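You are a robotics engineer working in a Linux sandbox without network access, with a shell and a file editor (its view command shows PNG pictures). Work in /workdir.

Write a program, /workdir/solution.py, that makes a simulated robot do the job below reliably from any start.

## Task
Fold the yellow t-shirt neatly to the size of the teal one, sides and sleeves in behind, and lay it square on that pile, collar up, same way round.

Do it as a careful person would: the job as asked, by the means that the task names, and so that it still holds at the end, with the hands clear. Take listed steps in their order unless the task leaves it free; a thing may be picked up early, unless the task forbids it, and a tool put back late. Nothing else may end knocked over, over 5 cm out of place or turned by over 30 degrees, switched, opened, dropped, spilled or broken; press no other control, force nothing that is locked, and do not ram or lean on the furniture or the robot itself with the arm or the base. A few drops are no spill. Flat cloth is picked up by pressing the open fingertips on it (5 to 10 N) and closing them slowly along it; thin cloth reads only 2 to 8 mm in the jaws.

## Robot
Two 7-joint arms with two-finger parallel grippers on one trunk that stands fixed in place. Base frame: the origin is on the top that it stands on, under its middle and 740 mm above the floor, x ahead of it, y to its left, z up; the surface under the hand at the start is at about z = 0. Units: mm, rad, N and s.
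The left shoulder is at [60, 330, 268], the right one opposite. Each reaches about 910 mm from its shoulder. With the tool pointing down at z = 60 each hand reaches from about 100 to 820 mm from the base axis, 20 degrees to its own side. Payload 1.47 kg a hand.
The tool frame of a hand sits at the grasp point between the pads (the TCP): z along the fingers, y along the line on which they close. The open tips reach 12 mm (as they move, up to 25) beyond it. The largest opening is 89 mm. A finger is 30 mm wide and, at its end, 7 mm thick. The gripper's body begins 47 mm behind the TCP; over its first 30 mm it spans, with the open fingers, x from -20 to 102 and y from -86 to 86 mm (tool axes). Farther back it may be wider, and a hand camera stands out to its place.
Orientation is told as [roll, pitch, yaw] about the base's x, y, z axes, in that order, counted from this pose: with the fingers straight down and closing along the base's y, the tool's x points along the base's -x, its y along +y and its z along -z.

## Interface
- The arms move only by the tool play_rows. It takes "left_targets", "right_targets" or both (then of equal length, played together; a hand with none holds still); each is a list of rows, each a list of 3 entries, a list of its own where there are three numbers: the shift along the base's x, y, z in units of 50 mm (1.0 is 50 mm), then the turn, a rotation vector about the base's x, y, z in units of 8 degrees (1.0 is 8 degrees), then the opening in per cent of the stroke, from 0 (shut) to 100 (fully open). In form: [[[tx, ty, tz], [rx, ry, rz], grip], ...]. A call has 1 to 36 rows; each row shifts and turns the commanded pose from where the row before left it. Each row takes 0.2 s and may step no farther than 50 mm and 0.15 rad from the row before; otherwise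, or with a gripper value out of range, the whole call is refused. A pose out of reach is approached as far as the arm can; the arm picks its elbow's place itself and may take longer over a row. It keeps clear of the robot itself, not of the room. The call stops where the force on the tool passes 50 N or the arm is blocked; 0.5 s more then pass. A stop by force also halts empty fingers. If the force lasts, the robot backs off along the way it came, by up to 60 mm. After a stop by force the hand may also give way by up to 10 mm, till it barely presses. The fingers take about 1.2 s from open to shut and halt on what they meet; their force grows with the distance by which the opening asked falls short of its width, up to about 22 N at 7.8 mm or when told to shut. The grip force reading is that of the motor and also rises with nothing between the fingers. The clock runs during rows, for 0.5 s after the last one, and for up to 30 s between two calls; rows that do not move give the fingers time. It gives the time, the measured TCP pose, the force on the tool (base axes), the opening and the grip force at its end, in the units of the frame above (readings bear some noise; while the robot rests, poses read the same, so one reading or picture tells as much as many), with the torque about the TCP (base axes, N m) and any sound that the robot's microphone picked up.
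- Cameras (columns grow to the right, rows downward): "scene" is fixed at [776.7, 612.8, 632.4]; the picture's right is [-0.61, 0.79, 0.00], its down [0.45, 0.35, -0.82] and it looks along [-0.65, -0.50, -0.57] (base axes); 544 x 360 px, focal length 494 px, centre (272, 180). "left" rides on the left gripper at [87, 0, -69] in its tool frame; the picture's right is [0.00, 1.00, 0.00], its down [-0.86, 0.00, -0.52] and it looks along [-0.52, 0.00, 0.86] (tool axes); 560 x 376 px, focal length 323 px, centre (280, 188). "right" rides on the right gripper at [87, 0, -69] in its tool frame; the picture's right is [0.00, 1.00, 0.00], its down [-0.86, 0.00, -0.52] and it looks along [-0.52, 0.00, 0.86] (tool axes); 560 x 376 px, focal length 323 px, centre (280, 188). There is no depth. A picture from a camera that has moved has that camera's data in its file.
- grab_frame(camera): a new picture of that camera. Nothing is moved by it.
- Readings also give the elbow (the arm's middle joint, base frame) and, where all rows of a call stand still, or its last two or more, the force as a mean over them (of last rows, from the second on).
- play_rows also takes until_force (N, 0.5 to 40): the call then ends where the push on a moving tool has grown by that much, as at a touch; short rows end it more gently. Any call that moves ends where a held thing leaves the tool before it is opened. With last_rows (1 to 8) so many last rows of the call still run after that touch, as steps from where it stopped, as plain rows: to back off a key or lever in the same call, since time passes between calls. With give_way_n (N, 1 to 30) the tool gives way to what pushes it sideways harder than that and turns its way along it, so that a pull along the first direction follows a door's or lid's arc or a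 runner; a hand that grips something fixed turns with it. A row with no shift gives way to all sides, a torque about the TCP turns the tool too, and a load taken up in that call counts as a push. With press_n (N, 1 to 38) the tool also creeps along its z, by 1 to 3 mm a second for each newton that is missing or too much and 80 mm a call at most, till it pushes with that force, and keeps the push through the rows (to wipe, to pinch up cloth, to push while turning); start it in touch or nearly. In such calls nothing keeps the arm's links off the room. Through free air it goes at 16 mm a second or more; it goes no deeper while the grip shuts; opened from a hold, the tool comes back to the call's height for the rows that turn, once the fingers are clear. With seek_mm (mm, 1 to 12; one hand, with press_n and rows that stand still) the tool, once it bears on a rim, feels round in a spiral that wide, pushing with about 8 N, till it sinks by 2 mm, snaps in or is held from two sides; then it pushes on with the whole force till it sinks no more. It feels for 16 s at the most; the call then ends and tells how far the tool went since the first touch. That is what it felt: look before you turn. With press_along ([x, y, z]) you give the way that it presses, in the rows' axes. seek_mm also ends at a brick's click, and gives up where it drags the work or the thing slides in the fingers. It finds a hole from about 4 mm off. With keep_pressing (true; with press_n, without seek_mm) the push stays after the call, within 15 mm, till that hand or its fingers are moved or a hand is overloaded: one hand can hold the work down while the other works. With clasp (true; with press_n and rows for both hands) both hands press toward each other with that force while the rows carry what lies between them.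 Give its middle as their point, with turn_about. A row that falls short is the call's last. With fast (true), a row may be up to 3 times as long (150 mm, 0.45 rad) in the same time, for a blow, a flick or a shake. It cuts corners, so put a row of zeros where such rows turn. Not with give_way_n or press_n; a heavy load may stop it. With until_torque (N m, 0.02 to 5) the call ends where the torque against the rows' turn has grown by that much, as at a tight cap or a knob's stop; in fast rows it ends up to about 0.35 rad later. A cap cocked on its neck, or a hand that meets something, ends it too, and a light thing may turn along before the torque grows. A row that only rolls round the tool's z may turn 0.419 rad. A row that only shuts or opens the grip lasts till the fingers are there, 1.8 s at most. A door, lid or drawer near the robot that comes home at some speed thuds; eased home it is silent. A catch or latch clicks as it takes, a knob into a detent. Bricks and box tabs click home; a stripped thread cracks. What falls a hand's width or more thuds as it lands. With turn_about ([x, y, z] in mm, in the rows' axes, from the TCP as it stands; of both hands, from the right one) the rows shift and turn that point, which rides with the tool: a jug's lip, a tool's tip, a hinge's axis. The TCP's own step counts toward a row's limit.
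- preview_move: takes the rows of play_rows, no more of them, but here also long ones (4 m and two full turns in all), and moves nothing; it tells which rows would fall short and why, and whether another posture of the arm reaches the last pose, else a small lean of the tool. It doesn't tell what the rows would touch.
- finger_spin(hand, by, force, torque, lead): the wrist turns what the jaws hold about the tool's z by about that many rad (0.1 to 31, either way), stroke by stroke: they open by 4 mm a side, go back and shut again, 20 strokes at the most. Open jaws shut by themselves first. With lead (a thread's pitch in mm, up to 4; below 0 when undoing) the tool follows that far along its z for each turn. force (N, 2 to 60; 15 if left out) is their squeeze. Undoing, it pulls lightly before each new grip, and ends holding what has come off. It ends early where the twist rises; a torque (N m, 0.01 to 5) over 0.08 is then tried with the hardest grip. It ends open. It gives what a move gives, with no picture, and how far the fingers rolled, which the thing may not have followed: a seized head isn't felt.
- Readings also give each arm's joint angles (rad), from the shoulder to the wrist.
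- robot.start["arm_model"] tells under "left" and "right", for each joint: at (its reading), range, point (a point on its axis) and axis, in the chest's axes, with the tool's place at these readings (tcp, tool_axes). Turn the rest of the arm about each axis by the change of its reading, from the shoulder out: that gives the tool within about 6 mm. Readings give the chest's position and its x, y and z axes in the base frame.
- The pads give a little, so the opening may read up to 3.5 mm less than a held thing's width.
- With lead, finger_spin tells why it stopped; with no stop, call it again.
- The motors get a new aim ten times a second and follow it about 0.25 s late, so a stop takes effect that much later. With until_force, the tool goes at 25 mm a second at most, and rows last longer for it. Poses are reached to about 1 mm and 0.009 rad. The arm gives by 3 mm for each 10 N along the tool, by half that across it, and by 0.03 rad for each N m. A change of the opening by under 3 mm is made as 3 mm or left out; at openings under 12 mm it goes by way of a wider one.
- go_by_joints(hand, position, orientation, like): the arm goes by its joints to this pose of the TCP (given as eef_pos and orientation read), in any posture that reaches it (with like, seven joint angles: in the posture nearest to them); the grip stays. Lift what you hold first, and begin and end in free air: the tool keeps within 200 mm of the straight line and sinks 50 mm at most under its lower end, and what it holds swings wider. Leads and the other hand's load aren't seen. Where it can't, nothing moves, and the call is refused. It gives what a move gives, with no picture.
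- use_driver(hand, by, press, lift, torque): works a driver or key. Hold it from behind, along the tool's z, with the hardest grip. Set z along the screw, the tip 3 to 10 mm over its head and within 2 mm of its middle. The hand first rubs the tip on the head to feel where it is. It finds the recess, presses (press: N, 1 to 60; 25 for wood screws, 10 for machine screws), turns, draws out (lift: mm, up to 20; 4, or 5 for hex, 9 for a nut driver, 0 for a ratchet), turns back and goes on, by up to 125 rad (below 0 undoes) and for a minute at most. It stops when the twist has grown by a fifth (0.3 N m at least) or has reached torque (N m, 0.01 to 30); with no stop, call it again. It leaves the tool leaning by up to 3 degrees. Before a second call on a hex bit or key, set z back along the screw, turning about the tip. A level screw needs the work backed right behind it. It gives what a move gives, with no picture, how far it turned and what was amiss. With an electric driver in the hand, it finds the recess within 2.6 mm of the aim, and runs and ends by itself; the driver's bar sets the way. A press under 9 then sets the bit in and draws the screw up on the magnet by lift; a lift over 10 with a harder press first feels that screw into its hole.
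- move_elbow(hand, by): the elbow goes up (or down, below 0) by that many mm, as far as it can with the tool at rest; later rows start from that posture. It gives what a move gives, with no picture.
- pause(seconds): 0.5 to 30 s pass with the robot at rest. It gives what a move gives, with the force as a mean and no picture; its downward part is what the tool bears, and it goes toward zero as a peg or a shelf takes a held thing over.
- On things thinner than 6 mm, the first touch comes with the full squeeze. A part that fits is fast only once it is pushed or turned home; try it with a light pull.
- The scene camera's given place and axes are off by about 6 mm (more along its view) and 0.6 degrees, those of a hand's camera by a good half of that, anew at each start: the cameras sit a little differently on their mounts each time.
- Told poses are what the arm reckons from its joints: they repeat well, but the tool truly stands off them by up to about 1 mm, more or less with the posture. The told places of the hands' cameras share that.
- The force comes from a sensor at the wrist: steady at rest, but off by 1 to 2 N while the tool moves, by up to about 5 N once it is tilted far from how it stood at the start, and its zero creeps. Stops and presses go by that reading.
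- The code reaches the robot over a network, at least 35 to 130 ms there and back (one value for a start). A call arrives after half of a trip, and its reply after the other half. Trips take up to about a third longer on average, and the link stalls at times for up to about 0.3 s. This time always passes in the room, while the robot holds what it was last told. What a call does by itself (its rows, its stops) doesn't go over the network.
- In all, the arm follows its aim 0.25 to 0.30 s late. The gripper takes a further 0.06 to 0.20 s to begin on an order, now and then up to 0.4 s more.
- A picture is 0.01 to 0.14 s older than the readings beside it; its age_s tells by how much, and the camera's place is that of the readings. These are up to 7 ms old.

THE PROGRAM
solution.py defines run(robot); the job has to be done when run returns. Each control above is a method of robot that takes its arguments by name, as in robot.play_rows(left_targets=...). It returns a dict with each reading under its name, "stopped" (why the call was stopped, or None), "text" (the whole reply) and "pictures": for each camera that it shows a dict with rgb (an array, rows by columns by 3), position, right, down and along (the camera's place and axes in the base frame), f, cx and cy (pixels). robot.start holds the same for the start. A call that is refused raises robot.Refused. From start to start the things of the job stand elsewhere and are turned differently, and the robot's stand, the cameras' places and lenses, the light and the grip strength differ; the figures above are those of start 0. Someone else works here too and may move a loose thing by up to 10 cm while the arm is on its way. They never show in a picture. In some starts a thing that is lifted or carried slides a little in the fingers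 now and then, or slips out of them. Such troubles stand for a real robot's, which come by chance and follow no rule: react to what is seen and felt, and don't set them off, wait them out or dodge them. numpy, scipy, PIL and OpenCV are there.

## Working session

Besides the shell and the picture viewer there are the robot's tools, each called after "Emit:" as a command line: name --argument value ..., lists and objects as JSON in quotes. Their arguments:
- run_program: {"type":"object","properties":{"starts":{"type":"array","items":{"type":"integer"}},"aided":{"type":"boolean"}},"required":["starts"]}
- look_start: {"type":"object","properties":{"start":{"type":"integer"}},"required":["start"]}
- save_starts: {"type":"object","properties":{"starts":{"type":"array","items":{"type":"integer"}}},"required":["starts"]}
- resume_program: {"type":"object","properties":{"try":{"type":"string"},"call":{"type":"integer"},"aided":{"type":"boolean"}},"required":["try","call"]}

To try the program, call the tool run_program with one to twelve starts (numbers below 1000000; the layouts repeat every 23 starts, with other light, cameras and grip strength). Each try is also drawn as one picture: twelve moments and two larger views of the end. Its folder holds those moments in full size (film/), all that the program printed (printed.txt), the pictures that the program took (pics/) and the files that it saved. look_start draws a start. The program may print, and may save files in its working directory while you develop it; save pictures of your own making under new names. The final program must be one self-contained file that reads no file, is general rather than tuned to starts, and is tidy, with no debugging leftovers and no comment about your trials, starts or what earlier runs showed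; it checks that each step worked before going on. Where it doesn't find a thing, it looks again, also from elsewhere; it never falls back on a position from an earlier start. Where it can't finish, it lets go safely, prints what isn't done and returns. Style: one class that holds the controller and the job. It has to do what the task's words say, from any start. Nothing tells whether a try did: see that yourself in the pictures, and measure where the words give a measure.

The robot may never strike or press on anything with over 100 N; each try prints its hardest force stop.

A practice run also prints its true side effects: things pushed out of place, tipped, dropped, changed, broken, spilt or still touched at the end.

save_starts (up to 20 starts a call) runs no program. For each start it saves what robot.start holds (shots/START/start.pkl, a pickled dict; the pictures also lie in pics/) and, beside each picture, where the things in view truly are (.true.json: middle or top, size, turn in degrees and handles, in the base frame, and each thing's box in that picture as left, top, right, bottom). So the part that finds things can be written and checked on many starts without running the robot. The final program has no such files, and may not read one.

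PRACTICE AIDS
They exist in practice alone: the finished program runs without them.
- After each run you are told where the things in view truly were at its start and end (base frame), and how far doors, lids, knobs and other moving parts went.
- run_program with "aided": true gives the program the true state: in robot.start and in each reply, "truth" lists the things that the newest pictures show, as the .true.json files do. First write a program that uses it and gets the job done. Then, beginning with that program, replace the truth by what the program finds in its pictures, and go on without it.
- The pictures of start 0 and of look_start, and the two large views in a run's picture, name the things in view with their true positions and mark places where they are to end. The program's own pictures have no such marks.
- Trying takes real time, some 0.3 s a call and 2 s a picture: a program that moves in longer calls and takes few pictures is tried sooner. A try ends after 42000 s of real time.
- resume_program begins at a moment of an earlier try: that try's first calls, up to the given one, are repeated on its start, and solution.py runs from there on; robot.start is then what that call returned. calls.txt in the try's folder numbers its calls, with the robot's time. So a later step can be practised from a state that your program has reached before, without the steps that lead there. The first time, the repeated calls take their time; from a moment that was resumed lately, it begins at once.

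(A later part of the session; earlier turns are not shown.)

```bash
cd /workdir && sed -n 520,1040p main.py
```

```text
        return np.min([self.pinchable("left", left), self.pinchable("right", right), self.apart(left, right)], axis=0)

    def by_either(self, *places):
        return np.max([np.min([self.pinchable(h, z) for z in places], axis=0) for h in HANDS], axis=0)

    def by_pair(self, *stages):
        """Margin of the better way to give two hands the pairs of places, one pair after the other."""
        return np.maximum(np.min([self.by_both(a, b) for a, b in stages], axis=0),
                          np.min([self.by_both(b, a) for a, b in stages], axis=0))

    @staticmethod
    def placements():
        x, y, angle = np.meshgrid(np.arange(60, 720, 15), np.arange(-450, 451, 15), np.radians(np.arange(0, 360, 10)))
        return Frame((x + 1j * y).ravel(), np.exp(1j * angle.ravel()))

    # ------------------------------------------------------------------ handling cloth

    def yaws(self, hand, path, closings, slack):
        """Yaws along a path that close the jaws along the given lines, or within slack of them, the best first."""
        bearings = np.array([self.bearing(hand, pose.at) for pose in path])
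        chain = [np.angle(1j * closings[0])]
        for closing in closings[1:]:
            chain.append(nearest(np.angle(1j * closing), chain[-1], np.pi))
        twists = sorted((np.array(chain) + k * np.pi - bearings for k in range(-2, 3)), key=lambda t: np.abs(t).max())
        return [bearings + np.r_[t[0], np.clip(t[1:], -limit, limit)] for t in twists for limit in [2.5 if slack else 3.0]
                if abs(t[0]) < 3.0 and np.abs(t).max() < 3.0 + slack]

    @staticmethod
    def jaw(grasp):
        """Where the fingers meet when they have pinched up the cloth."""
        return grasp.edge - grasp.out * (grasp.depth - FINGER)

    def plan_take(self, grasps, carry, closings, level=0.0, slack=0.0):
        """The flight to some grasps and the carry that follows, with yaws that the arms can run, or None."""
        paths = {h: [Pose(g.edge + g.out * (g.gap / 2 + FINGER / 2 - g.depth), level, gap=g.gap)] + carry.get(h, [])
                 for h, g in grasps.items()}
        for choice in itertools.product(*(self.yaws(h, paths[h], [g.out] + closings.get(h, []), slack) for h, g in grasps.items())):
            turned = {h: [p._replace(yaw=y) for p, y in zip(paths[h], yaws)] for h, yaws in zip(grasps, choice)}
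            flight = self.approach({h: path[0]._replace(height=level + HOVER) for h, path in turned.items()}, turned)
            if flight:
                return flight, {h: [p._replace(gap=0.0) for p in path[1:]] for h, path in turned.items()}
        return None

    def can_take(self, grasps):
        return self.plan_take(grasps, {}, {}) is not None

    def take(self, grasps, carry, closings, level=0.0, thickness=8.0, slack=0.0):
        """Pinch the cloth, provided the carry that is to follow can be run; gives that carry and the map's errors."""
        plan = self.plan_take(grasps, carry, closings, level, slack)
        if plan is None:
            return None, None
        flight, carry = plan
        self.move(flight)
        errors = {h: self.sight(h, grasps[h].edge, level + thickness / 2) for h in grasps}
        self.move({h: [Pose(flight[h][-1].at + errors[h], level + 35), Pose(height=level + thickness + 3)] for h in grasps})
        self.pinch(grasps)
        return carry, errors

    def sight(self, hand, spot, level):
        """From close by, how far the edge of the cloth lies from where the map has it."""
        close = self.interpret([self.picture(hand, level)])
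        row, column = cells(spot)
        maps = [np.pad((2 * view.cloth - 1.0) * view.seen, size)[row:row + 2 * size + 1, column:column + 2 * size + 1]
                for view, size in ((close, 38), (self.view, 25))]
        match = cv2.matchTemplate(*(m.astype(np.float32) for m in maps), cv2.TM_CCORR)
        area = cv2.matchTemplate(*(np.abs(m).astype(np.float32) for m in maps), cv2.TM_CCORR)
        shifts = CELL * (np.arange(-13, 14)[:, None] + 1j * np.arange(-13, 14))
        match = match / np.maximum(area, 500) - 0.002 * np.abs(shifts)
        if match.max() < 0.55:
            raise Hitch("the shirt is not where it was")
        return shifts.flat[match.argmax()]

    def pinch(self, grasps):
        """Press the open tips on the table and sweep the outer finger up to the inner one."""
        still = {h: [[[0, 0, 0], [0, 0, 0], float(g.gap / STROKE * 100)]] * 2 for h, g in grasps.items()}
        for _ in range(4):
            self.play(still, press_n=self.PRESS)
            if min(self.state[h + "_contact_force"][2] for h in grasps) > self.PRESS / 2:
                break
        rows = {}
        for hand, grasp in grasps.items():
            shift = [*(xy(-grasp.out * (grasp.gap / 2 - FINGER / 2)) / 5 / 50).tolist(), 0]
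            rows[hand] = [[shift, [0, 0, 0], float(gap / STROKE * 100)] for gap in np.linspace(grasp.gap, 0, 6)[1:]]
            rows[hand] += [[[0, 0, 0], [0, 0, 0], 0]] * 2
        self.play(rows, press_n=self.PRESS)
        self.holding |= set(grasps)
        if min(self.state[h + "_gripper_width"] for h in grasps) < 0.7:
            raise Hitch("the fingers caught no cloth")

    def release(self, tabs):
        """Open the jaws and stroke each pinched-up tab flat, the way and length given."""
        self.holding -= set(tabs)
        poses = {h: self.pose(h) for h in tabs}
        self.move({h: [Pose(lean=p.lean, gap=30.0)] for h, p in poses.items()}, dwell=1)
        self.move({h: [Pose(p.at + tabs[h], p.height + 3, lean=p.lean), Pose(height=p.height + HOVER, lean=p.lean)]
                   for h, p in poses.items()}, step=30.0)

    def let_go(self):
        """Lay down whatever still hangs from a hand, open the jaws and raise the hands."""
        held = [h for h in self.holding if self.state[h + "_gripper_width"] > 0.7 and self.pose(h).height > 70]
        self.holding = set(held[:1])
        free = [h for h in HANDS if h not in self.holding]
        with contextlib.suppress(Hitch):
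            self.move({h: [Pose(lean=self.pose(h).lean, gap=45.0)] for h in free}, dwell=2)
            for hand in held[:1]:
                self.move({OTHER[hand]: self.flight(OTHER[hand], self.rest(OTHER[hand]))})
                self.draw_out(hand)
        self.holding = set()
        with contextlib.suppress(Hitch):
            self.move({h: [Pose(lean=self.pose(h).lean, gap=45.0)] for h in HANDS}, dwell=2)
            self.park()

    # ------------------------------------------------------------------ spreading

    def tip_grasp(self, tip):
        inner = GRID[self.view.cloth & (np.abs(GRID - tip) < 45)].mean()
        return Grasp(tip, unit(tip - inner), *self.CORNER_GRASP)

    def tips(self):
        """Grasps at the tips of the cloth, those that stand out most first."""
        middle = GRID[self.view.cloth].mean()
        found = sorted(corners(self.view.rim, least=0.4), key=lambda c: -abs(c[0] - middle) - 30 * c[2])
        return [self.tip_grasp(place) for place, _, _ in found]

    def lanes(self, hand):
        """The best few strips of table along which a hand can draw out the shirt, each as start and end."""
        lanes = self.placements()
        start, end = lanes.world(-270), lanes.world(270)
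        cost = 2 * short(self.reach(hand, start, 700), 20) + 2 * short(self.reach(hand, lanes.origin), 20)
        cost += 2 * pinch_cost(self.pinchable(hand, end)) + 0.02 * np.abs(lanes.origin - 400)
        for length in (300, 400, 500):
            tail = lanes.world(270 - length)
            cost += pinch_cost(self.by_pair((end, tail)) if length > 450 else self.by_either(tail))
            cost += 0.5 * (short(self.on_table(tail), 110) + short(self.clear(tail), 100))
        cost += 0.5 * (short(self.on_table(start), 60) + short(self.clear(lanes.world(110)), 60))
        return [(start[k], end[k]) for k in best_few(cost, lanes, 4)]

    def draw_out(self, hand, grasp=None):
        """Let the shirt hang from one hand and draw it out on the table; False if the arm cannot."""
        for start, end in self.lanes(hand):
            now = self.pose(hand)
            at = self.jaw(grasp) if grasp else now.at
            path = [Pose(at, 200.0 if grasp else max(now.height, 200))] + self.swing(hand, at, start, (380.0, 500.0))
            path += [Pose(start, 570.0), Pose(start, 520.0), Pose(end + 0.15 * (start - end), 70.0), Pose(end, 10.0)]
            first = grasp.out if grasp else 1j * np.exp(1j * now.yaw)
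            closings = [first * unit((p.at - self.base[hand]) / (at - self.base[hand])) for p in path]
            if grasp:
                paths = self.take({hand: grasp}, {hand: path}, {hand: closings}, thickness=22, slack=9.0)[0]
            else:
                twist = np.clip(now.yaw - self.bearing(hand, at), -2.5, 2.5)
                paths = {hand: [p._replace(yaw=self.bearing(hand, p.at) + twist) for p in path]}
                paths = self.feasible(paths) and paths
            if paths:
                self.move({hand: paths[hand][:4]}, dwell=2)
                self.move({hand: paths[hand][4:]})
                self.ends, self.spot = [end], end + 0.45 * (start - end)
                self.release({hand: 20 * unit(end - start)})
                return True
            if grasp and not self.can_take({hand: grasp}):
                break
        return False

    def open_out(self, wanted):
        """Draw the shirt out by the first of the wanted grasps, or else of its tips, that a hand can get."""
        options = [(g, h) for g in wanted + self.tips() for h in sorted(HANDS, key=lambda h: -self.pinchable(h, g.edge))]
        options.sort(key=lambda o: short(self.pinchable(o[1], o[0].edge), -10) // 15)
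        if not any(self.draw_out(hand, grasp) for grasp, hand in options[:8]):
            raise Hitch("no tip of the shirt is in reach")

    def triangle_cost(self, lay):
        """How badly a shirt laid out by a hem corner and a sleeve would lie for the next grasp."""
        cost = 0
        for side in (1, -1):
            tip, end = lay.world(side * 110 - 285j), lay.world(-side * 235)
            cost += pinch_cost(self.by_pair((tip, end))) + short(self.on_table(tip), 45) + 0.5 * short(self.clear(lay.world(side * 190 - 150j)), 10)
        return cost

    def hem_cost(self, lay):
        """How badly a shirt laid out by its sleeves would lie for taking its hem."""
        a, b = lay.world(160 - 325j), lay.world(-160 - 325j)
        return 2 * pinch_cost(self.by_pair((a, b)) - 10) + sum(0.5 * short(self.clear(lay.world(w)), 10) for w in (-160j, 160 - 160j, -160 - 160j, -325j))

    def folding_cost(self, shirt):
        """How badly a flat shirt would lie for folding."""
        rim = [shirt.world(w) for w in trace(PATTERN, 60.0)]
        cost = sum(0.5 * short(self.clear(z), 8) + 0.12 * short(self.on_table(z), 8) for z in rim)
        for side in (1, -1):
            moves = [[shirt.world(flank(w, side)) for w in pair] for pair in ((SLEEVE - 10, SLEEVE - 290), (HEM - 25j, HEM - 25j - 115))]
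            cost += sum(pinch_cost(self.by_either(*move)) for move in moves)
            cost += 0.1 * np.minimum(short(self.by_pair(*zip(*moves))), 100)
        line = shirt.turn * np.sign(shirt.turn.imag + 1e-6)
        for v in (30, 230, HEM.imag - 10):
            left, right = (shirt.world(1j * v) + SIDE[h] * 74 * line for h in HANDS)
            cost += 2 * short(self.by_both(left, right), 12)
            cost += sum(200 * short(2.7 - np.abs(np.angle(SIDE[h] * line / (z - self.base[h])))) for h, z in zip(HANDS, (left, right)))
        return cost + short(self.by_either(shirt.world(235j)), 15)

    def plan_lay(self, grasps, span, length, cost_of, sides=(1, -1)):
        """The best few ways to lay down the shirt when it hangs from two grasps.

        A lay's frame has the held ends at -span/2 and span/2 and the cloth at negative v; the left
        hand is at side * span/2.
        """
        plans, everywhere = [], self.placements()
        now = [self.jaw(grasps[h]) for h in HANDS]
        for side in sides:
            left, right = (everywhere.world(s * span / 2) for s in (side, -side))
            keep = np.nonzero(self.by_both(left, right) > -45)[0]
            lay, left, right = Frame(everywhere.origin[keep], everywhere.turn[keep]), left[keep], right[keep]
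            cost = 3 * pinch_cost(self.by_both(left, right)) + cost_of(lay) + 0.02 * np.abs(lay.world(-0.5j * length) - 400)
            left, right = (z - 1j * lay.turn * (length + 20) for z in (left, right))
            cost += 2 * (short(self.reach("left", left, 790)) + short(self.reach("right", right, 790)))
            cost += sum(short(self.apart(*self.between(now, (left, right), share)), 50) for share in (0.35, 0.7, 1))
            cost += 4 * np.abs(np.angle((left - right) / (now[0] - now[1]))) + short(self.by_both(*now), 5)
            plans += [Lay(cost[k], grasps, Frame(lay.origin[k], lay.turn[k]), side, span, length) for k in best_few(cost, lay, 3)]
        return sorted(plans, key=lambda plan: plan.cost)

    @staticmethod
    def between(start, end, share):
        """A pair of places part of the way from one pair to another."""
        middle = (sum(start) + (sum(end) - sum(start)) * share) / 2
        a, b = start[0] - start[1], end[0] - end[1]
        half = (np.abs(a) + (np.abs(b) - np.abs(a)) * share) / 2 * np.exp(1j * (np.angle(a) + (np.angle(b) - np.angle(a)) * share))
        return middle + half, middle - half

    def lay_out(self, plan, spare=0.0):
        """Lift the shirt by two places, pull the spare length out of it and lay it down; False if the arms cannot."""
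        _, grasps, lay, side, span, length = plan
        way, line = 1j * lay.turn, side * lay.turn
        ends = lay.origin + line * (span - spare) / 2 * np.array([1, -1])
        for run_up in np.arange(length + 90, length - 40, -10):
            if min(self.reach(h, end - way * run_up, 780) for h, end in zip(HANDS, ends)) > 15:
                break
        now, paths, closings = [self.jaw(grasps[h]) for h in HANDS], {}, {}
        lifts = [(self.between(now, ends - way * run_up, share), (length + 50) * rise)
                 for share, rise in ((0, 0.3), (0.35, 0.75), (0.7, 1), (1, 1))]
        for k, hand in enumerate(HANDS):
            touch = ends[k] - way * (run_up - 10)
            paths[hand] = [Pose(pair[k], height) for pair, height in lifts]
            paths[hand] += [Pose(touch, length - 20), Pose(touch + way * (length - 90), 70.0), Pose(ends[k] - way * 25, 22.0), Pose(ends[k], 7.0)]
            closings[hand] = [1j * (pair[0] - pair[1]) for pair, _ in lifts] + [way] * 2 + [way + SIDE[hand] * line] * 2
        paths = self.take(grasps, paths, closings, thickness=12, slack=1.5)[0]
        if not paths:
            return False
        if spare:
            self.move({h: path[:4] for h, path in paths.items()})
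            self.move({h: [Pose(path[3].at + SIDE[h] * line * spare * 0.8)] for h, path in paths.items()}, until_force=2.5)
< truncated lines 248-266 >
...ed, rim = frame.world(corner), self.view.rim
        for end in ends:
            near = rim[np.abs(rim - end) < 75]
            if abs(end - expected) < 95 and len(near):
                out = unit(end - np.mean(ends)) + 0.6 * unit(expected - frame.world(230j))
                return self.tip_grasp(near[np.argmax(along(near, out))])
        for place, out, _ in sorted(corners(rim), key=lambda c: abs(c[0] - expected)):
            if abs(place - expected) < 32 and self.on_table(place) > 8:
                return Grasp(place, out, *self.CORNER_GRASP)
        return None

    def front_shows(self, view, frame):
        w = frame.local(GRID[view.ink])
        return ((np.abs(w.real) < 90) & (np.abs(w.imag - 170) < 75)).sum() * CELL ** 2 > 250

    def lay_by_hem(self, hems, frame, front_up):
        """Lay the shirt out by its hem corners: face down for folding, or so that the hands can swap corners."""
        span, length = 2 * (HEM.real - 0.7 * (self.CORNER_GRASP[0] - FINGER)) + 4, HEM.imag - 15
        plans = []
        for grasps in self.pairings(hems):
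            down = np.sign(along(grasps["left"].edge - grasps["right"].edge, frame.turn)) * (-1 if front_up else 1)
            flat = self.plan_lay(grasps, span, length, lambda lay: self.folding_cost(Frame(lay.world(-1j * length), lay.turn)))
            plans += [plan for plan in flat if plan.side == down]
            if min(plan.cost for plan in plans) > flat[0].cost + 50:
                for side in (1, -1):
                    swaps = self.plan_lay(grasps, span, length, lambda lay: self.swap_cost(lay, side), [side])
                    plans += [plan._replace(cost=plan.cost + flat[0].cost + 30) for plan in swaps]
        return any(self.lay_out(plan) for plan in sorted(plans, key=lambda plan: plan.cost)[:5])

    def swap_cost(self, lay, side):
        body = [lay.world(u - 1j * v) for u in (-150, 0, 150) for v in (100, 250)]
        return 3 * short(self.by_both(lay.world(-side * 160), lay.world(side * 160)), 25) + \
            sum(0.2 * short(self.clear(z), 10) + 0.1 * short(self.on_table(z), 10) for z in body)

    def spread(self):
        """Take the shirt one step nearer to lying flat and face down, or find that it does."""
        view, ends, self.ends = self.view, self.ends, []
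        if len(ends) == 1:
            rim = view.rim
            tail = rim[np.argmax(np.abs(rim - ends[0]))]
            head = rim[np.argmax(np.abs(rim - tail) - np.abs(rim - ends[0]) / 2)]
            pair, length = [self.tip_grasp(tail), self.tip_grasp(head)], abs(head - tail)
            self.draws += 1
            self.note("drawn", score=length, ends=[head, tail])
            if length > 490 - 25 * self.draws and self.lay_by_tips(pair, length - 40, 310.0, self.triangle_cost):
                self.draws = 0
            else:
                self.open_out(pair[:1])
            return
        score, frame, agree = self.recognise(view, ends)
        known = score > 400
        hems, sleeves = ([known and self.landmark(frame, flank(w, s), ends) for s in (1, -1)] for w in (HEM, SLEEVE))
        front_up = known and self.front_shows(view, frame)
        flat = known and agree.mean() > 0.55 and abs(view.cloth.sum() / paint(frame.world(PATTERN)).sum() - 1) < 0.12
        self.note("spread", score=score, hems=[bool(g) for g in hems], sleeves=[bool(g) for g in sleeves], front=front_up, flat=flat, frame=frame, ends=ends)
        if flat and not front_up and all(sleeves):
            self.frame, self.folds = register(view.rim, PATTERN, frame)[0], []
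        elif not (all(hems) and self.lay_by_hem(hems, frame, front_up) or
                  all(sleeves) and self.lay_by_tips(sleeves, 445.0, 330.0, self.hem_cost)):
            self.open_out([g for g in hems + sleeves if g])

    # ------------------------------------------------------------------ folding

    def flip(self, moves, level, thickness, arc, wipe):
        """Carry each grasp over in an arc so that its edge lands on a goal; False if the arms cannot."""
        for hands in sorted(itertools.permutations(HANDS, len(moves)),
                            key=lambda hs: -min(self.pinchable(h, z) for h, (g, goal) in zip(hs, moves) for z in (g.edge, goal))):
            grasps, paths, tabs = {}, {}, {}
            for hand, (grasp, goal) in zip(hands, moves):
                start = self.jaw(grasp)
                way = unit(goal - start)
                end = goal - way * (grasp.depth - FINGER)
                roll = way * self.ROLL
                paths[hand] = [Pose(start + (end - start) * share, level + arc * abs(end - start) * rise, lean=roll * share if self.ROLL else None)
                               for share, rise in ((0.04, 0.3), (0.22, 0.8), (0.5, 1), (0.78, 0.75), (0.96, 0.25), (1, 0))]
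                grasps[hand], tabs[hand] = grasp, way * (grasp.depth + 12) * wipe
            if len(moves) == 2 and min(self.apart(a.at, b.at) for a, b in zip(paths["left"], paths["right"])) < -25:
                continue
            paths, errors = self.take(grasps, paths, {h: [grasps[h].out] * 6 for h in hands}, thickness=thickness)
            if paths:
                self.move({h: [p._replace(at=p.at + errors[h]) for p in path] for h, path in paths.items()}, step=30.0)
                self.release(tabs)
                return True
        return False

    def outermost(self, side, low, high):
        """The point of the rim furthest out to one side between two levels of the shirt."""
        w = self.frame.local(self.view.rim)
        w = w[(w.imag > low) & (w.imag < high)]
        if not len(w):
            raise Hitch("the shirt has lost its shape")
        return w[np.argmax(side * w.real)]

    def fold_side(self, side):
        frame, line = self.frame, self.size.real / 2 + self.ALLOW
        moves = []
        for low, high, crease, extra in ((40, 200, line, 8), (HEM.imag - 34, HEM.imag - 26, line, 0)):
            w = self.outermost(side, low, high)
            moves.append((Grasp(frame.world(w), side * frame.turn, self.SIDE_GRASP[0] + extra, self.SIDE_GRASP[1] + extra),
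                          frame.world(2 * side * crease - w.conjugate())))
        if self.TOGETHER and self.flip(moves, 13.0, 6.0, self.ARC, self.WIPE):
            return
        if not self.flip(moves[:1], 13.0, 6.0, self.ARC, self.WIPE):
            raise Hitch("the sleeve cannot be reached")
        self.look(frame.world(220j))
        self.note("sleeve", frame=frame)
        w = self.outermost(side, HEM.imag - 40, HEM.imag - 30)
        if not self.flip([(moves[1][0]._replace(edge=frame.world(w)), moves[1][1])], 11.0, 6.0, self.ARC, self.WIPE):
            raise Hitch("the side cannot be reached")

    def fold_half(self):
        """Fold the upper half over the lower one, which turns the front upwards."""
        frame, moves, end = self.frame, [], self.HALF_END
        w = frame.local(self.view.rim)
        crease = self.size.imag + end * self.HALF_ALLOW
        for side in (1, -1):
            u = self.outermost(side, *((40, 70) if end < 0 else (HEM.imag - 45, HEM.imag - 25))).real - 20 * side
            v = end * (end * w[np.abs(w.real - u) < 8].imag).max()
            moves.append((Grasp(frame.world(u + 1j * v), end * 1j * frame.turn, *self.HEM_GRASP), frame.world(u + 1j * (2 * crease - v))))
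        middle = (moves[0][0]._replace(edge=(moves[0][0].edge + moves[1][0].edge) / 2), (moves[0][1] + moves[1][1]) / 2)
        if not (self.TWO_HALF and self.flip(moves, 20.0, 10.0, self.HALF_ARC, self.HALF_WIPE) or self.flip([middle], 20.0, 10.0, self.HALF_ARC, self.HALF_WIPE)):
            raise Hitch("the end of the shirt cannot be reached")
        if end < 0:
            self.frame = Frame(frame.world(2j * crease), -frame.turn)
        self.spot = self.frame.world(115j)

    def carry(self, goal, level, end, hands, over, source=0.0):
        """Lift the packet by its collar end (-1) or its fold (1) and lay it with its middle on a frame's origin.

        With `over` it lands on its other face.  False if the arms cannot.
        """
        w = self.frame.local(self.view.rim)
        sides = [self.outermost(side, 70, 190).real for side in (1, -1)]
        middle, half = np.mean(sides), (sides[0] - sides[1]) / 2
        ends = {-1: w.imag.min(), 1: w[np.abs(w.real - middle) < 40].imag.max()}
        length, out, way = ends[1] - ends[-1], end * 1j * self.frame.turn, end * 1j * goal.turn
        depth, gap = self.PACKET_GRASP
        spread = np.array([1, -1]) * (half - 24)
        choices = [{h: 0.0} for h in sorted(HANDS, key=lambda h: -self.reach(h, goal.origin, 850))] if hands == 1 else \
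            [dict(zip(HANDS, k * spread)) for k in (1, -1)]
        for offsets, long_way in itertools.product(choices, (0, 1)):
            grasps, paths, closings = {}, {}, {}
            swing = np.angle((-way if over else way) / out)
            swing -= long_way * np.sign(swing) * 2 * np.pi
            edges = {h: end * (end * w[np.abs(w.real - middle - u) < 12].imag).max() for h, u in offsets.items()}
            inset = min(end * v for v in edges.values()) - depth
            jaw = self.frame.world(middle + 1j * end * (inset + FINGER))
            hang = inset + FINGER - end * ends[-end]
            finish = goal.origin + way * (hang - length / 2 + self.OVERSHOOT)
            start, top = finish - way * (hang + self.DRAG), hang + 25 + max(level, source, PILE_TOP)
            for hand, u in offsets.items():
                grasps[hand] = Grasp(self.frame.world(middle + u + 1j * edges[hand]), out, end * edges[hand] - inset, gap + end * edges[hand] - inset - depth)
                pivot = self.base[hand] if hands == 1 else -300.0
                a, b = jaw - out * self.PEEL - pivot, start - pivot
                path = [Pose(jaw - out * 15, source + 60.0), Pose(a + pivot, source + hang - 10)]
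                path += [Pose(pivot + np.interp(s, (0, 1), np.abs([a, b])) * np.exp(1j * np.interp(s, (0, 1), np.angle([a, b]))), top) for s in (0.25, 0.5, 0.75, 1)]
                path += [Pose(start + way * 8, level + hang - 5), Pose(finish - way * (30 + self.DRAG), level + self.DROP + 50), Pose(finish - way * 8, level + self.DROP + 12), Pose(finish, level + self.DROP)]
                turns = np.exp(1j * swing * np.array([0, 0, 0.25, 0.5, 0.75, 1, 1, 1, 1, 1]))
                leans = -out * turns * self.LEAN * np.array([0.3, 1, 1, 1, 1, 1, 1, 0.9, 0.8, 0.8]) * np.where((np.arange(10) > 3) & over, -1, 1)
                paths[hand] = [p._replace(at=p.at + u * self.frame.turn * t, lean=lean if self.LEAN else None) for p, t, lean in zip(path, turns, leans)]
                closings[hand] = list(out * turns)
            if hands == 2 and min(self.apart(a.at, b.at) for a, b in zip(paths["left"], paths["right"])) < -25:
                continue
            paths = self.take(grasps, paths, closings, source, thickness=22)[0]
            if paths:
                self.move({h: path[:6] for h, path in paths.items()}, step=35.0, dwell=3)
                self.move({h: path[6:] for h, path in paths.items()}, step=25.0)
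                self.release({h: 0 for h in paths})
                self.spot, self.frame = goal.origin, Frame(goal.world(-0.5j * length), goal.turn)
                return True
        return False

    def stack(self):
        if not any(self.carry(self.pile, PILE_TOP, self.END, hands, self.HALF_END > 0) for hands in self.STACK):
            raise Hitch("the pile cannot be reached")

    # ------------------------------------------------------------------ the job

    def shape(self, folds):
        """Outline of the shirt after the given folds: 1 and -1 for its sides, 0 for its lower half."""
        edge = self.size.real / 2
        folded = np.r_[HALF[:3], edge + 27j, edge + 1j * (self.size.imag if 0 in folds else HEM.imag)]
        right, left = (folded if side in folds else HALF for side in (1, -1))
        return np.r_[right, -left[:0:-1].conj()]

    def match(self, folds):
        """Fit the outline due after the given folds to the shirt; gives the frame and the worst misfit."""
        shape, rim = self.shape(folds), self.view.rim
        shift = GRID[self.view.cloth].mean() - GRID[paint(self.frame.world(shape))].mean()
        fits = []
        for twist in np.exp(1j * np.array([0, -0.3, 0.3])):
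            middle = self.frame.world(shape.mean()) + shift
            frame = register(rim, shape, Frame(middle - self.frame.turn * twist * shape.mean(), self.frame.turn * twist), (40, 30, 20, 16, 14, 14))[0]
            due = frame.world(trace(shape, 4.0))
            due = due[self.on_table(due) > 8]
            fits.append((max(cKDTree(xy(a)).query(xy(b))[0].max() for a, b in ((due, rim[self.on_table(rim) > 14]), (rim, due))), frame))
        return min(fits, key=lambda fit: fit[0])

    def note(self, what, **facts):
        pass

    def step(self):
        """Look at the shirt and do the next thing that it needs; True once the job is done."""
        if self.pile is None or self.spot is None:
            self.survey()
        elif self.spot != self.pile.origin:
            self.find_pile(self.pile.origin)
        on_pile = self.spot == self.pile.origin
        view = self.look(self.spot, PILE_TOP + 10, 380.0) if on_pile else self.look(self.spot)
        if view.rim is None:
            self.spot = None
            raise Hitch("the shirt is not where it was")
        if on_pile:
            w = self.pile.local(view.rim)
            self.note("pile", low=xy(w).min(0) + xy(self.size) / 2, high=xy(w).max(0) - xy(self.size) / 2, frame=self.pile)
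            return True
        self.spot = GRID[view.cloth].mean()
        if self.folds:
            fits = [(*self.match(folds), folds) for folds in (self.folds, self.folds[:-1])]
            misfit, self.frame, self.folds = min(fits, key=lambda fit: fit[0])
            self.note("fold", folds=self.folds, misfit=misfit, frame=self.frame, box=np.ptp(xy(self.frame.local(view.rim)), axis=0))
            if misfit > self.MISFIT:
                self.folds = None
        if not self.folds:
            self.folds = None
            self.spread()
        if self.folds is None:
            return False
        if 0 in self.folds:
            self.stack()
        elif len(self.folds) == 2:
            self.folds.append(0)
            self.fold_half()
        else:
            self.folds.append(-self.folds[0] if self.folds else 1)
            self.fold_side(self.folds[-1])
        return False

    def run(self):
        for _ in range(self.STEPS):
            try:
                if self.step():
                    self.park()
                    print("The yellow shirt lies folded on the pile.")
                    return
            except Hitch as hitch:
                print(f"Trying again: {hitch}.")
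                self.note("hitch " + str(hitch))
                self.let_go()
        print("Not done: the yellow shirt does not lie folded on the pile.")


def run(robot):
    ShirtFolder(robot).run()
```

```bash
cd /workdir && cat devtail.py && cat t_stack.py && cat m.sh mm.sh ed.py && ls sim runs | head -80
```

```text
# ---------------------------------------------------------------- development only
import os, sys, time, traceback
VARIANT = {}


class Spy:
    def __init__(self, robot, log):
        self.robot, self.log, self.start, self.Refused, self.t0, self.truth, self.n = robot, log, robot.start, robot.Refused, time.time(), None, 0

    def __getattr__(self, name):
        def call(**kw):
            self.n += 1
            who = "/".join(f.name for f in traceback.extract_stack()[-7:-1] if f.name not in ("run", "play", "move", "<module>", "_one", "<dictcomp>", "<listcomp>"))[-50:]
            try:
                r = getattr(self.robot, name)(**kw)
            except self.Refused as e:
                self.log(f"  #{self.n} {name} {who} REFUSED {e}")
                raise
            for t in r.get("truth") or []:
                if "yellow" in t["name"]:
                    self.truth = {k: v for k, v in t.items() if k not in ("box", "name")}
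            if name == "preview_move":
                if "fall short" in r["text"]:
                    self.log(f"  #{self.n} preview {who}: {r['text'][:200]}")
            elif name != "grab_frame":
                rows = len(kw.get("left_targets") or kw.get("right_targets") or [])
                hands = [h for h in HANDS if h + "_targets" in kw]
                self.log(f"  #{self.n} [{time.time() - self.t0:.0f}|{r['time']:.1f}] {who} n={rows} " + " ".join(
                    f"{h[0].upper()}{np.round(r[h + '_eef_pos']).astype(int).tolist()} F{np.round(r[h + '_contact_force']).astype(int).tolist()} w{r[h + '_gripper_width']}/{r[h + '_grasp_force']:.0f}" for h in hands)
                    + (" STOP " + r["stopped"][:110] if r["stopped"] else ""))
            return r
        return call


class Dev(ShirtFolder):
    count = 0
    shots = []

    def picture(self, hand, level=0.0):
        self.last = super().picture(hand, level)
        return self.last

    def interpret(self, pictures):
        view = super().interpret(pictures)
        self.shots = [(v, p) for v, p in self.shots if v is self.view] + [(view, pictures)]
        return view

    def sight(self, hand, spot, level):
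        e = super().sight(hand, spot, level)
        self.log(f"  sight {hand} {np.round(spot)} {e}")
        return e

    def find_pile(self, at):
        super().find_pile(at)
        self.log(f"  pile {np.round(self.pile.origin)} yaw {np.degrees(np.angle(-self.pile.turn)):.0f} size {np.round(self.size)} edges {[(round(np.degrees(np.angle(n))), d) for n, d in self.edges]}")

    def lay_out(self, p, *a):
        self.log(f"  plan span {p.span:.0f} cost {p.cost:.0f} at {p.frame.origin} way {np.degrees(np.angle(1j * p.frame.turn)):.0f} side {p.side}")
        return super().lay_out(p, *a)

    def note(self, what, **facts):
        self.count += 1
        frame = facts.pop("frame", None)
        self.log(f"NOTE {self.count} {what} " + " ".join(f"{k}={np.round(np.array(v) * 1.0, 2).tolist() if v is not None and not isinstance(v, str) else v}" for k, v in facts.items())
                 + (f" at {np.round(frame.origin)} {np.degrees(np.angle(1j * frame.turn)):.0f}" if frame else "") + (f"\n  truth {self.robot.truth}" if self.robot.truth else ""))
        view = self.view
        if view is None or view.rim is None:
            return
        self.pictures = next(p for v, p in self.shots if v is view)
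        im = (sum(p[0] * p[1][..., None] for p in self.pictures) / np.maximum(sum(1 * p[1] for p in self.pictures), 1)[..., None]).clip(0, 255).astype(np.uint8)
        np.savez_compressed(f"view{self.count:02d}.npz", rgb=im * morph(view.cloth, cv2.MORPH_DILATE, 80)[..., None], seen=view.seen, cloth=view.cloth, ink=view.ink, rim=view.rim, ends=np.array(facts.get("ends") or []),
                            edges=np.array(self.edges), pile=np.array([*self.pile, self.size]))
        r, c = cells(view.rim.mean())
        im = cv2.resize(im, None, fx=2, fy=2, interpolation=cv2.INTER_CUBIC)
        def dots(z, colour, size=0):
            for i, j in zip(*cells(z)):
                cv2.circle(im, (2 * int(j), 2 * int(i)), size, colour, -1)
        dots(view.rim, (255, 255, 255))
        if frame and what != "pile":
            dots(frame.world(trace(PATTERN, 8.0)), (0, 0, 255), 1)
        if facts.get("ends"):
            dots(np.array(facts["ends"]), (255, 0, 255), 4)
        im = np.pad(im, ((320, 320), (320, 320), (0, 0)))[2 * r:2 * r + 640, 2 * c:2 * c + 640].copy()
        cv2.putText(im, f"{self.count} {what} {facts.get('score', 0):.0f}", (5, 25), 0, 0.9, (255, 0, 0), 2)
        cv2.imwrite(f"note{self.count:02d}.png", im[..., ::-1])


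def run(robot):
    file = open("log.txt", "w")
    log = lambda *a: print(*a, file=file, flush=True)
    job = Dev(Spy(robot, log))
    job.log = log
    start = int(os.getcwd().split("start")[-1].split("_")[0])
    for k, v in VARIANT.get(start, VARIANT.get("all", {})).items():
        setattr(job, k, v)
        log("variant", k, v)
    try:
        job.run()
    except Exception as e:
        log(traceback.format_exc())
        job.note("end")
        print("EXC", repr(e)[:100])
"""python t_stack.py make | try 'variants' : stack experiments from stored packets"""
import sys, os, pickle, copy, numpy as np, cv2
sys.path.insert(0,'/workdir/sim'); os.makedirs('/tmp/st',exist_ok=True); os.chdir('/tmp/st')
import mock, cloth as CL
from multiprocessing import Pool
cv2.setNumThreads(1)
g=dict(__name__='sol'); exec(open('/workdir/main.py').read()+(open('/workdir/xtra.py').read() if os.path.exists('/workdir/xtra.py') else ''),g)
class Stop(Exception): pass
def near(m,centre,az,size=(220,170),dist=900,el=.5):
    al=np.array([-np.cos(az)*np.cos(el),-np.sin(az)*np.cos(el),-np.sin(el)]); r=np.array([-np.sin(az),np.cos(az),0])
    cam=dict(position=centre-al*dist,along=al,right=r,down=np.cross(al,r),f=size[0]*dist/480,cx=size[0]/2,cy=size[1]/2)
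    return m.render(cam,size,'arms').clip(0,255).astype(np.uint8)
def make(a):
    name,start,flat,c,kn=a
    m=mock.Mock(start,None,flat=flat,c=c); j=g['ShirtFolder'](m); j.__dict__.update(kn)
    def stop(): raise Stop
    j.stack=stop
    try: j.run()
    except Stop: pass
    d={k:(tuple(v) if isinstance(v,tuple) else v) for k,v in j.__dict__.items() if k not in('robot','stack')}
    pickle.dump((m,d),open(f'{name}.pkl','wb')); cen=m.c.X[:,:3].mean(0)
    return np.hstack([near(m,cen,0,(330,300),el=1.5),near(m,cen,2,(330,300))])
def tri(a):
    name,kn=a
    m,d=pickle.load(open(f'{name}.pkl','rb')); j=g['ShirtFolder'](m); j.__dict__.update(d); j.__dict__.update(kn)
    j.frame,j.pile,j.view=g['Frame'](*j.frame),g['Frame'](*j.pile),g['View'](*j.view)
    F=[]; m.out='x'; az=m.pyaw+.5
    def snap(): F.append(near(m,m.c.X[:,:3].mean(0),az))
    m.snap=snap
    try: getattr(j,kn.get('do','stack'))()
    except g['Hitch'] as e: print('hitch',e)
    ok,v=m.verdict(); print(name,kn,ok,v,m.warn,flush=True)
    F=[F[int(i)] for i in np.linspace(min(3,len(F)-1),len(F)-2,7)]+[near(m,np.r_[m.pile,42],m.pyaw-1.57,el=1.55,dist=3000)] if F else [np.zeros((170,220,3),np.uint8)]*8
    im=np.hstack(F); cv2.putText(im,f'{name} {kn} {ok}',(3,14),0,.5,(255,255,255),1); return im
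if __name__=='__main__':
    with Pool(2) as p: R=p.map(make if sys.argv[1]=='make' else tri,eval(sys.argv[2]),1)
    cv2.imwrite('/tmp/s.png',np.vstack(R)[...,::-1])
#!/bin/bash
export OMP_NUM_THREADS=1 OPENBLAS_NUM_THREADS=1
cat /workdir/main.py /workdir/devtail.py > /workdir/dev.py; cd /workdir/sim && python3 mock.py "$@"
#!/bin/bash
# mm.sh "[starts]" "kw" : mock run with a time limit
timeout 560 /workdir/m.sh "$1" "film=False,$2" 2>&1 | cut -c1-330
class Ed:
    def __init__(s, f='/workdir/main.py'): s.f=f; s.s=open(f).read()
    def sub(s,a,b):
        assert a in s.s, a
        s.s=s.s.replace(a,b)
    def block(s,a,b,new):
        i=s.s.index(a); j=s.s.index(b,i); s.s=s.s[:i]+new+s.s[j:]
    def save(s): open(s.f,'w').write(s.s)
runs:
002_start1
004_start20
005_start0
005_start1
005_start10
005_start11
005_start12
005_start2
005_start22
005_start3
005_start4
005_start5
005_start6
005_start7
006_start112
006_start135
006_start158
006_start181
006_start20
006_start204
006_start227
006_start250
006_start273
006_start43
006_start66
006_start89
007_start12
007_start13
007_start14
007_start15
007_start16
007_start17
007_start18
007_start19
007_start20
007_start21
007_start8
007_start9

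sim:
cloth.py
jit.py
mock.py
```

```bash
cd /workdir && sed -n 762,790p main.py && sed -n 1,60p sim/mock.py
```

```text
        if not paths:
            return False
        if spare:
            self.move({h: path[:4] for h, path in paths.items()})
            self.move({h: [Pose(path[3].at + SIDE[h] * line * spare * 0.8)] for h, path in paths.items()}, until_force=2.5)
            gain = (abs(self.pose("left").at - self.pose("right").at) - (span - spare) - 8) / 2
            paths = {h: [p._replace(at=p.at + SIDE[h] * line * gain) for p in path[4:]] for h, path in paths.items()}
        self.move(paths)
        self.ends, self.spot = [self.pose(h).at for h in HANDS], lay.world(-0.5j * length)
        self.release({h: way * 30 for h in HANDS})
        return True

    def pairings(self, pair):
        """The ways to give two grasps to the two hands that look possible."""
        ways = [dict(zip(HANDS, pair[::order])) for order in (1, -1)]
        return [grasps for grasps in ways if self.by_both(*(g.edge for g in grasps.values())) > -50]

    def lay_by_tips(self, pair, span, length, cost_of):
        plans = [plan for grasps in self.pairings(pair) for plan in self.plan_lay(grasps, span, length, cost_of)]
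        return any(self.lay_out(plan, 40.0) for plan in sorted(plans, key=lambda plan: plan.cost)[:4])

    def landmark(self, frame, corner, ends):
        """A grasp at a corner of the pattern, if that corner shows or was let go last."""
        expected, rim = frame.world(corner), self.view.rim
        for end in ends:
            near = rim[np.abs(rim - end) < 75]
            if abs(end - expected) < 95 and len(near):
                out = unit(end - np.mean(ends)) + 0.6 * unit(expected - frame.world(230j))
                return self.tip_grasp(near[np.argmax(along(near, out))])
"""Dev-only stand-in for the robot: kinematics, crude contacts, single-layer cloth, simple pictures."""
import pickle, json, os, sys, time, numpy as np, cv2
from scipy.spatial.transform import Rotation as Rot
import cloth as CL
DOWN = np.diag([-1., 1, -1]); HANDS = ('left', 'right')
# table angle, front, left; heap; pile x, y, yaw
LAY = [(0,594,826,306,346,184,638,84),(0,542,466,243,-49,367,271,97),(0,726,1236,199,34,312,-186,-68),(0,726,1236,225,75,304,-201,-64),
 (0,922,430,464,-140,765,-205,2),(-45,534,670,268,-6,575,128,61),(0,490,980,196,563,232,785,108),(-45,438,662,217,-10,394,234,17),
 (-45,490,714,318,-33,569,172,24),(-45,546,670,307,-45,475,235,47),(-45,538,962,514,243,758,391,48),(0,586,980,298,454,393,777,86),
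 (-45,488,616,210,34,384,165,49),(-45,538,966,498,171,775,325,28),(0,690,865,407,448,443,637,72),(-45,490,962,483,151,652,505,50),
 (-45,538,874,521,102,675,235,50),(-45,490,718,250,57,493,236,48),(0,742,474,494,-40,511,227,103),(0,738,482,467,-49,349,222,83),
 (0,738,470,456,-63,392,281,68),(-45,542,670,310,-70,458,259,56),(0,494,518,221,-8,277,266,90)]
def tipz(w): return np.interp(w, [0, 22, 44, 62, 89], [24.1, 24.7, 23.3, 20, 12])
def cross(a, b): return np.array([a[1]*b[2]-a[2]*b[1], a[2]*b[0]-a[0]*b[2], a[0]*b[1]-a[1]*b[0]])
def rv(w): return cv2.Rodrigues(np.asarray(w, float))[0]
def lg(R): return cv2.Rodrigues(R)[0].ravel()
class Arm:
    def __init__(s, m):
        s.q0 = np.array(m['at']); s.lim = np.array(m['range']); s.pt = np.array(m['point']) + [0, 0, 268]; s.ax = np.array(m['axis'])
        s.tcp = np.array(m['tcp']) + [0, 0, 268]; s.R0 = rv(lg(np.array(m['tool_axes']).T @ DOWN)) @ DOWN
    def fk(s, q):
        R, t, P, A = np.eye(3), np.zeros(3), [], []
        for k in range(7):
            P.append(R @ s.pt[k] + t); A.append(R @ s.ax[k]); r = rv(s.ax[k] * (q[k] - s.q0[k]))
            t = t + R @ (s.pt[k] - r @ s.pt[k]); R = R @ r
        return R @ s.tcp + t, R @ s.R0, np.array(P), np.array(A)
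    def ik(s, q, p, R):
        for it in range(25):
            x, Rx, P, A = s.fk(q); e = np.r_[(p - x) / 300, lg(R @ Rx.T)]
            if it and np.linalg.norm(e) < 1e-3: break
            J = np.vstack([np.cross(A, x - P).T / 300, A.T]); Ji = J.T @ np.linalg.inv(J @ J.T + 1e-3 * np.eye(6))
            z = np.zeros(7); z[2] = -q[2] * .3 if it < 3 else 0
            d = Ji @ e + z - Ji @ (J @ z); q = np.clip(q + d / max(1, abs(d).max() / .25), s.lim[:, 0], s.lim[:, 1])
        return q, np.linalg.norm(e[:3]) * 300, np.linalg.norm(e[3:])
    def balls(s, q, w):
        x, R, P, A = s.fk(q); out = []
        for a, b, r, n in ((P[0] * [1, 1, 0], P[0], 58, 5), (P[0], P[3], 55, 6), (P[3], P[5], 48, 8), (P[5], P[6], 48, 3), (P[6], x - R[:, 2] * 95, 46, 4)):
            out += [(*p, r) for p in np.linspace(a, b, n)]
        out += [(*(x + R @ o), r) for o, r in (((87, 0, -69), 24), ((0, w / 2 + 18, -45), 22), ((0, -w / 2 - 18, -45), 22), ((0, w / 2, 0), 14), ((0, -w / 2, 0), 14))]
        return np.array(out)
MAST = np.array([(0, 0, 20, 48), (20, 0, 75, 36)] + [(0 - .12 * (z - 100), 0, z, 22) for z in range(110, 700, 35)], float)
def gap(a, b): return (np.linalg.norm(a[:, None, :3] - b[None, :, :3], axis=2) - a[:, None, 3] - b[None, :, 3]).min()
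BOXV = np.array([(x, y, z) for x in (-1, 1) for y in (-1, 1) for z in (-1, 1)], float)
BOXT = np.array([(0,1,3),(0,3,2),(4,6,7),(4,7,5),(0,4,5),(0,5,1),(2,3,7),(2,7,6),(0,2,6),(0,6,4),(1,5,7),(1,7,3)])
WOOD = cv2.GaussianBlur(np.random.default_rng(0).normal(0, .22, (1000, 2000)).astype(np.float32), (0, 0), 40, sigmaY=1.5) * 2
class Mock:
    class Refused(Exception): pass
    def __init__(s, start, out, slips=0.0, flat=None, c=None):
        s.rng = np.random.default_rng(start); s.out = out; s.slips = slips; lay = LAY[start % 23]
        st = pickle.load(open(f'/workdir/shots/{start % 23}/start.pkl', 'rb')); s.model = st['arm_model']
        s.arm = {h: Arm(s.model[h]) for h in HANDS}; s.q = {h: np.array(st[h + '_joint angles']) for h in HANDS}
        s.p, s.R = {}, {}
        for h in HANDS: s.p[h], s.R[h] = s.arm[h].fk(s.q[h])[:2]
        s.aim = {h: (s.p[h].copy(), s.R[h].copy()) for h in HANDS}
        s.w = {h: 89. for h in HANDS}; s.g = {h: 100. for h in HANDS}; s.held = {h: None for h in HANDS}; s.stuck = {h: None for h in HANDS}
        s.force = {h: np.zeros(3) for h in HANDS}; s.floor = {h: None for h in HANDS}
        s.scene = {k: v for k, v in st['pictures']['scene'].items() if k != 'rgb'}
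        a = np.radians(lay[0]); s.tu, s.tv = np.array([np.cos(a), np.sin(a)]), np.array([-np.sin(a), np.cos(a)])
        s.th = (825, 410) if start % 23 == 4 else (410, 825); s.tc = s.tu * (lay[1] - s.th[0]) + s.tv * (lay[2] - s.th[1])
        s.pile = np.array(lay[5:7], float); s.pyaw = np.radians(lay[7]); s.pu = np.array([np.cos(s.pyaw), np.sin(s.pyaw)]); s.pv = np.array([s.pu[1], -s.pu[0]])
```

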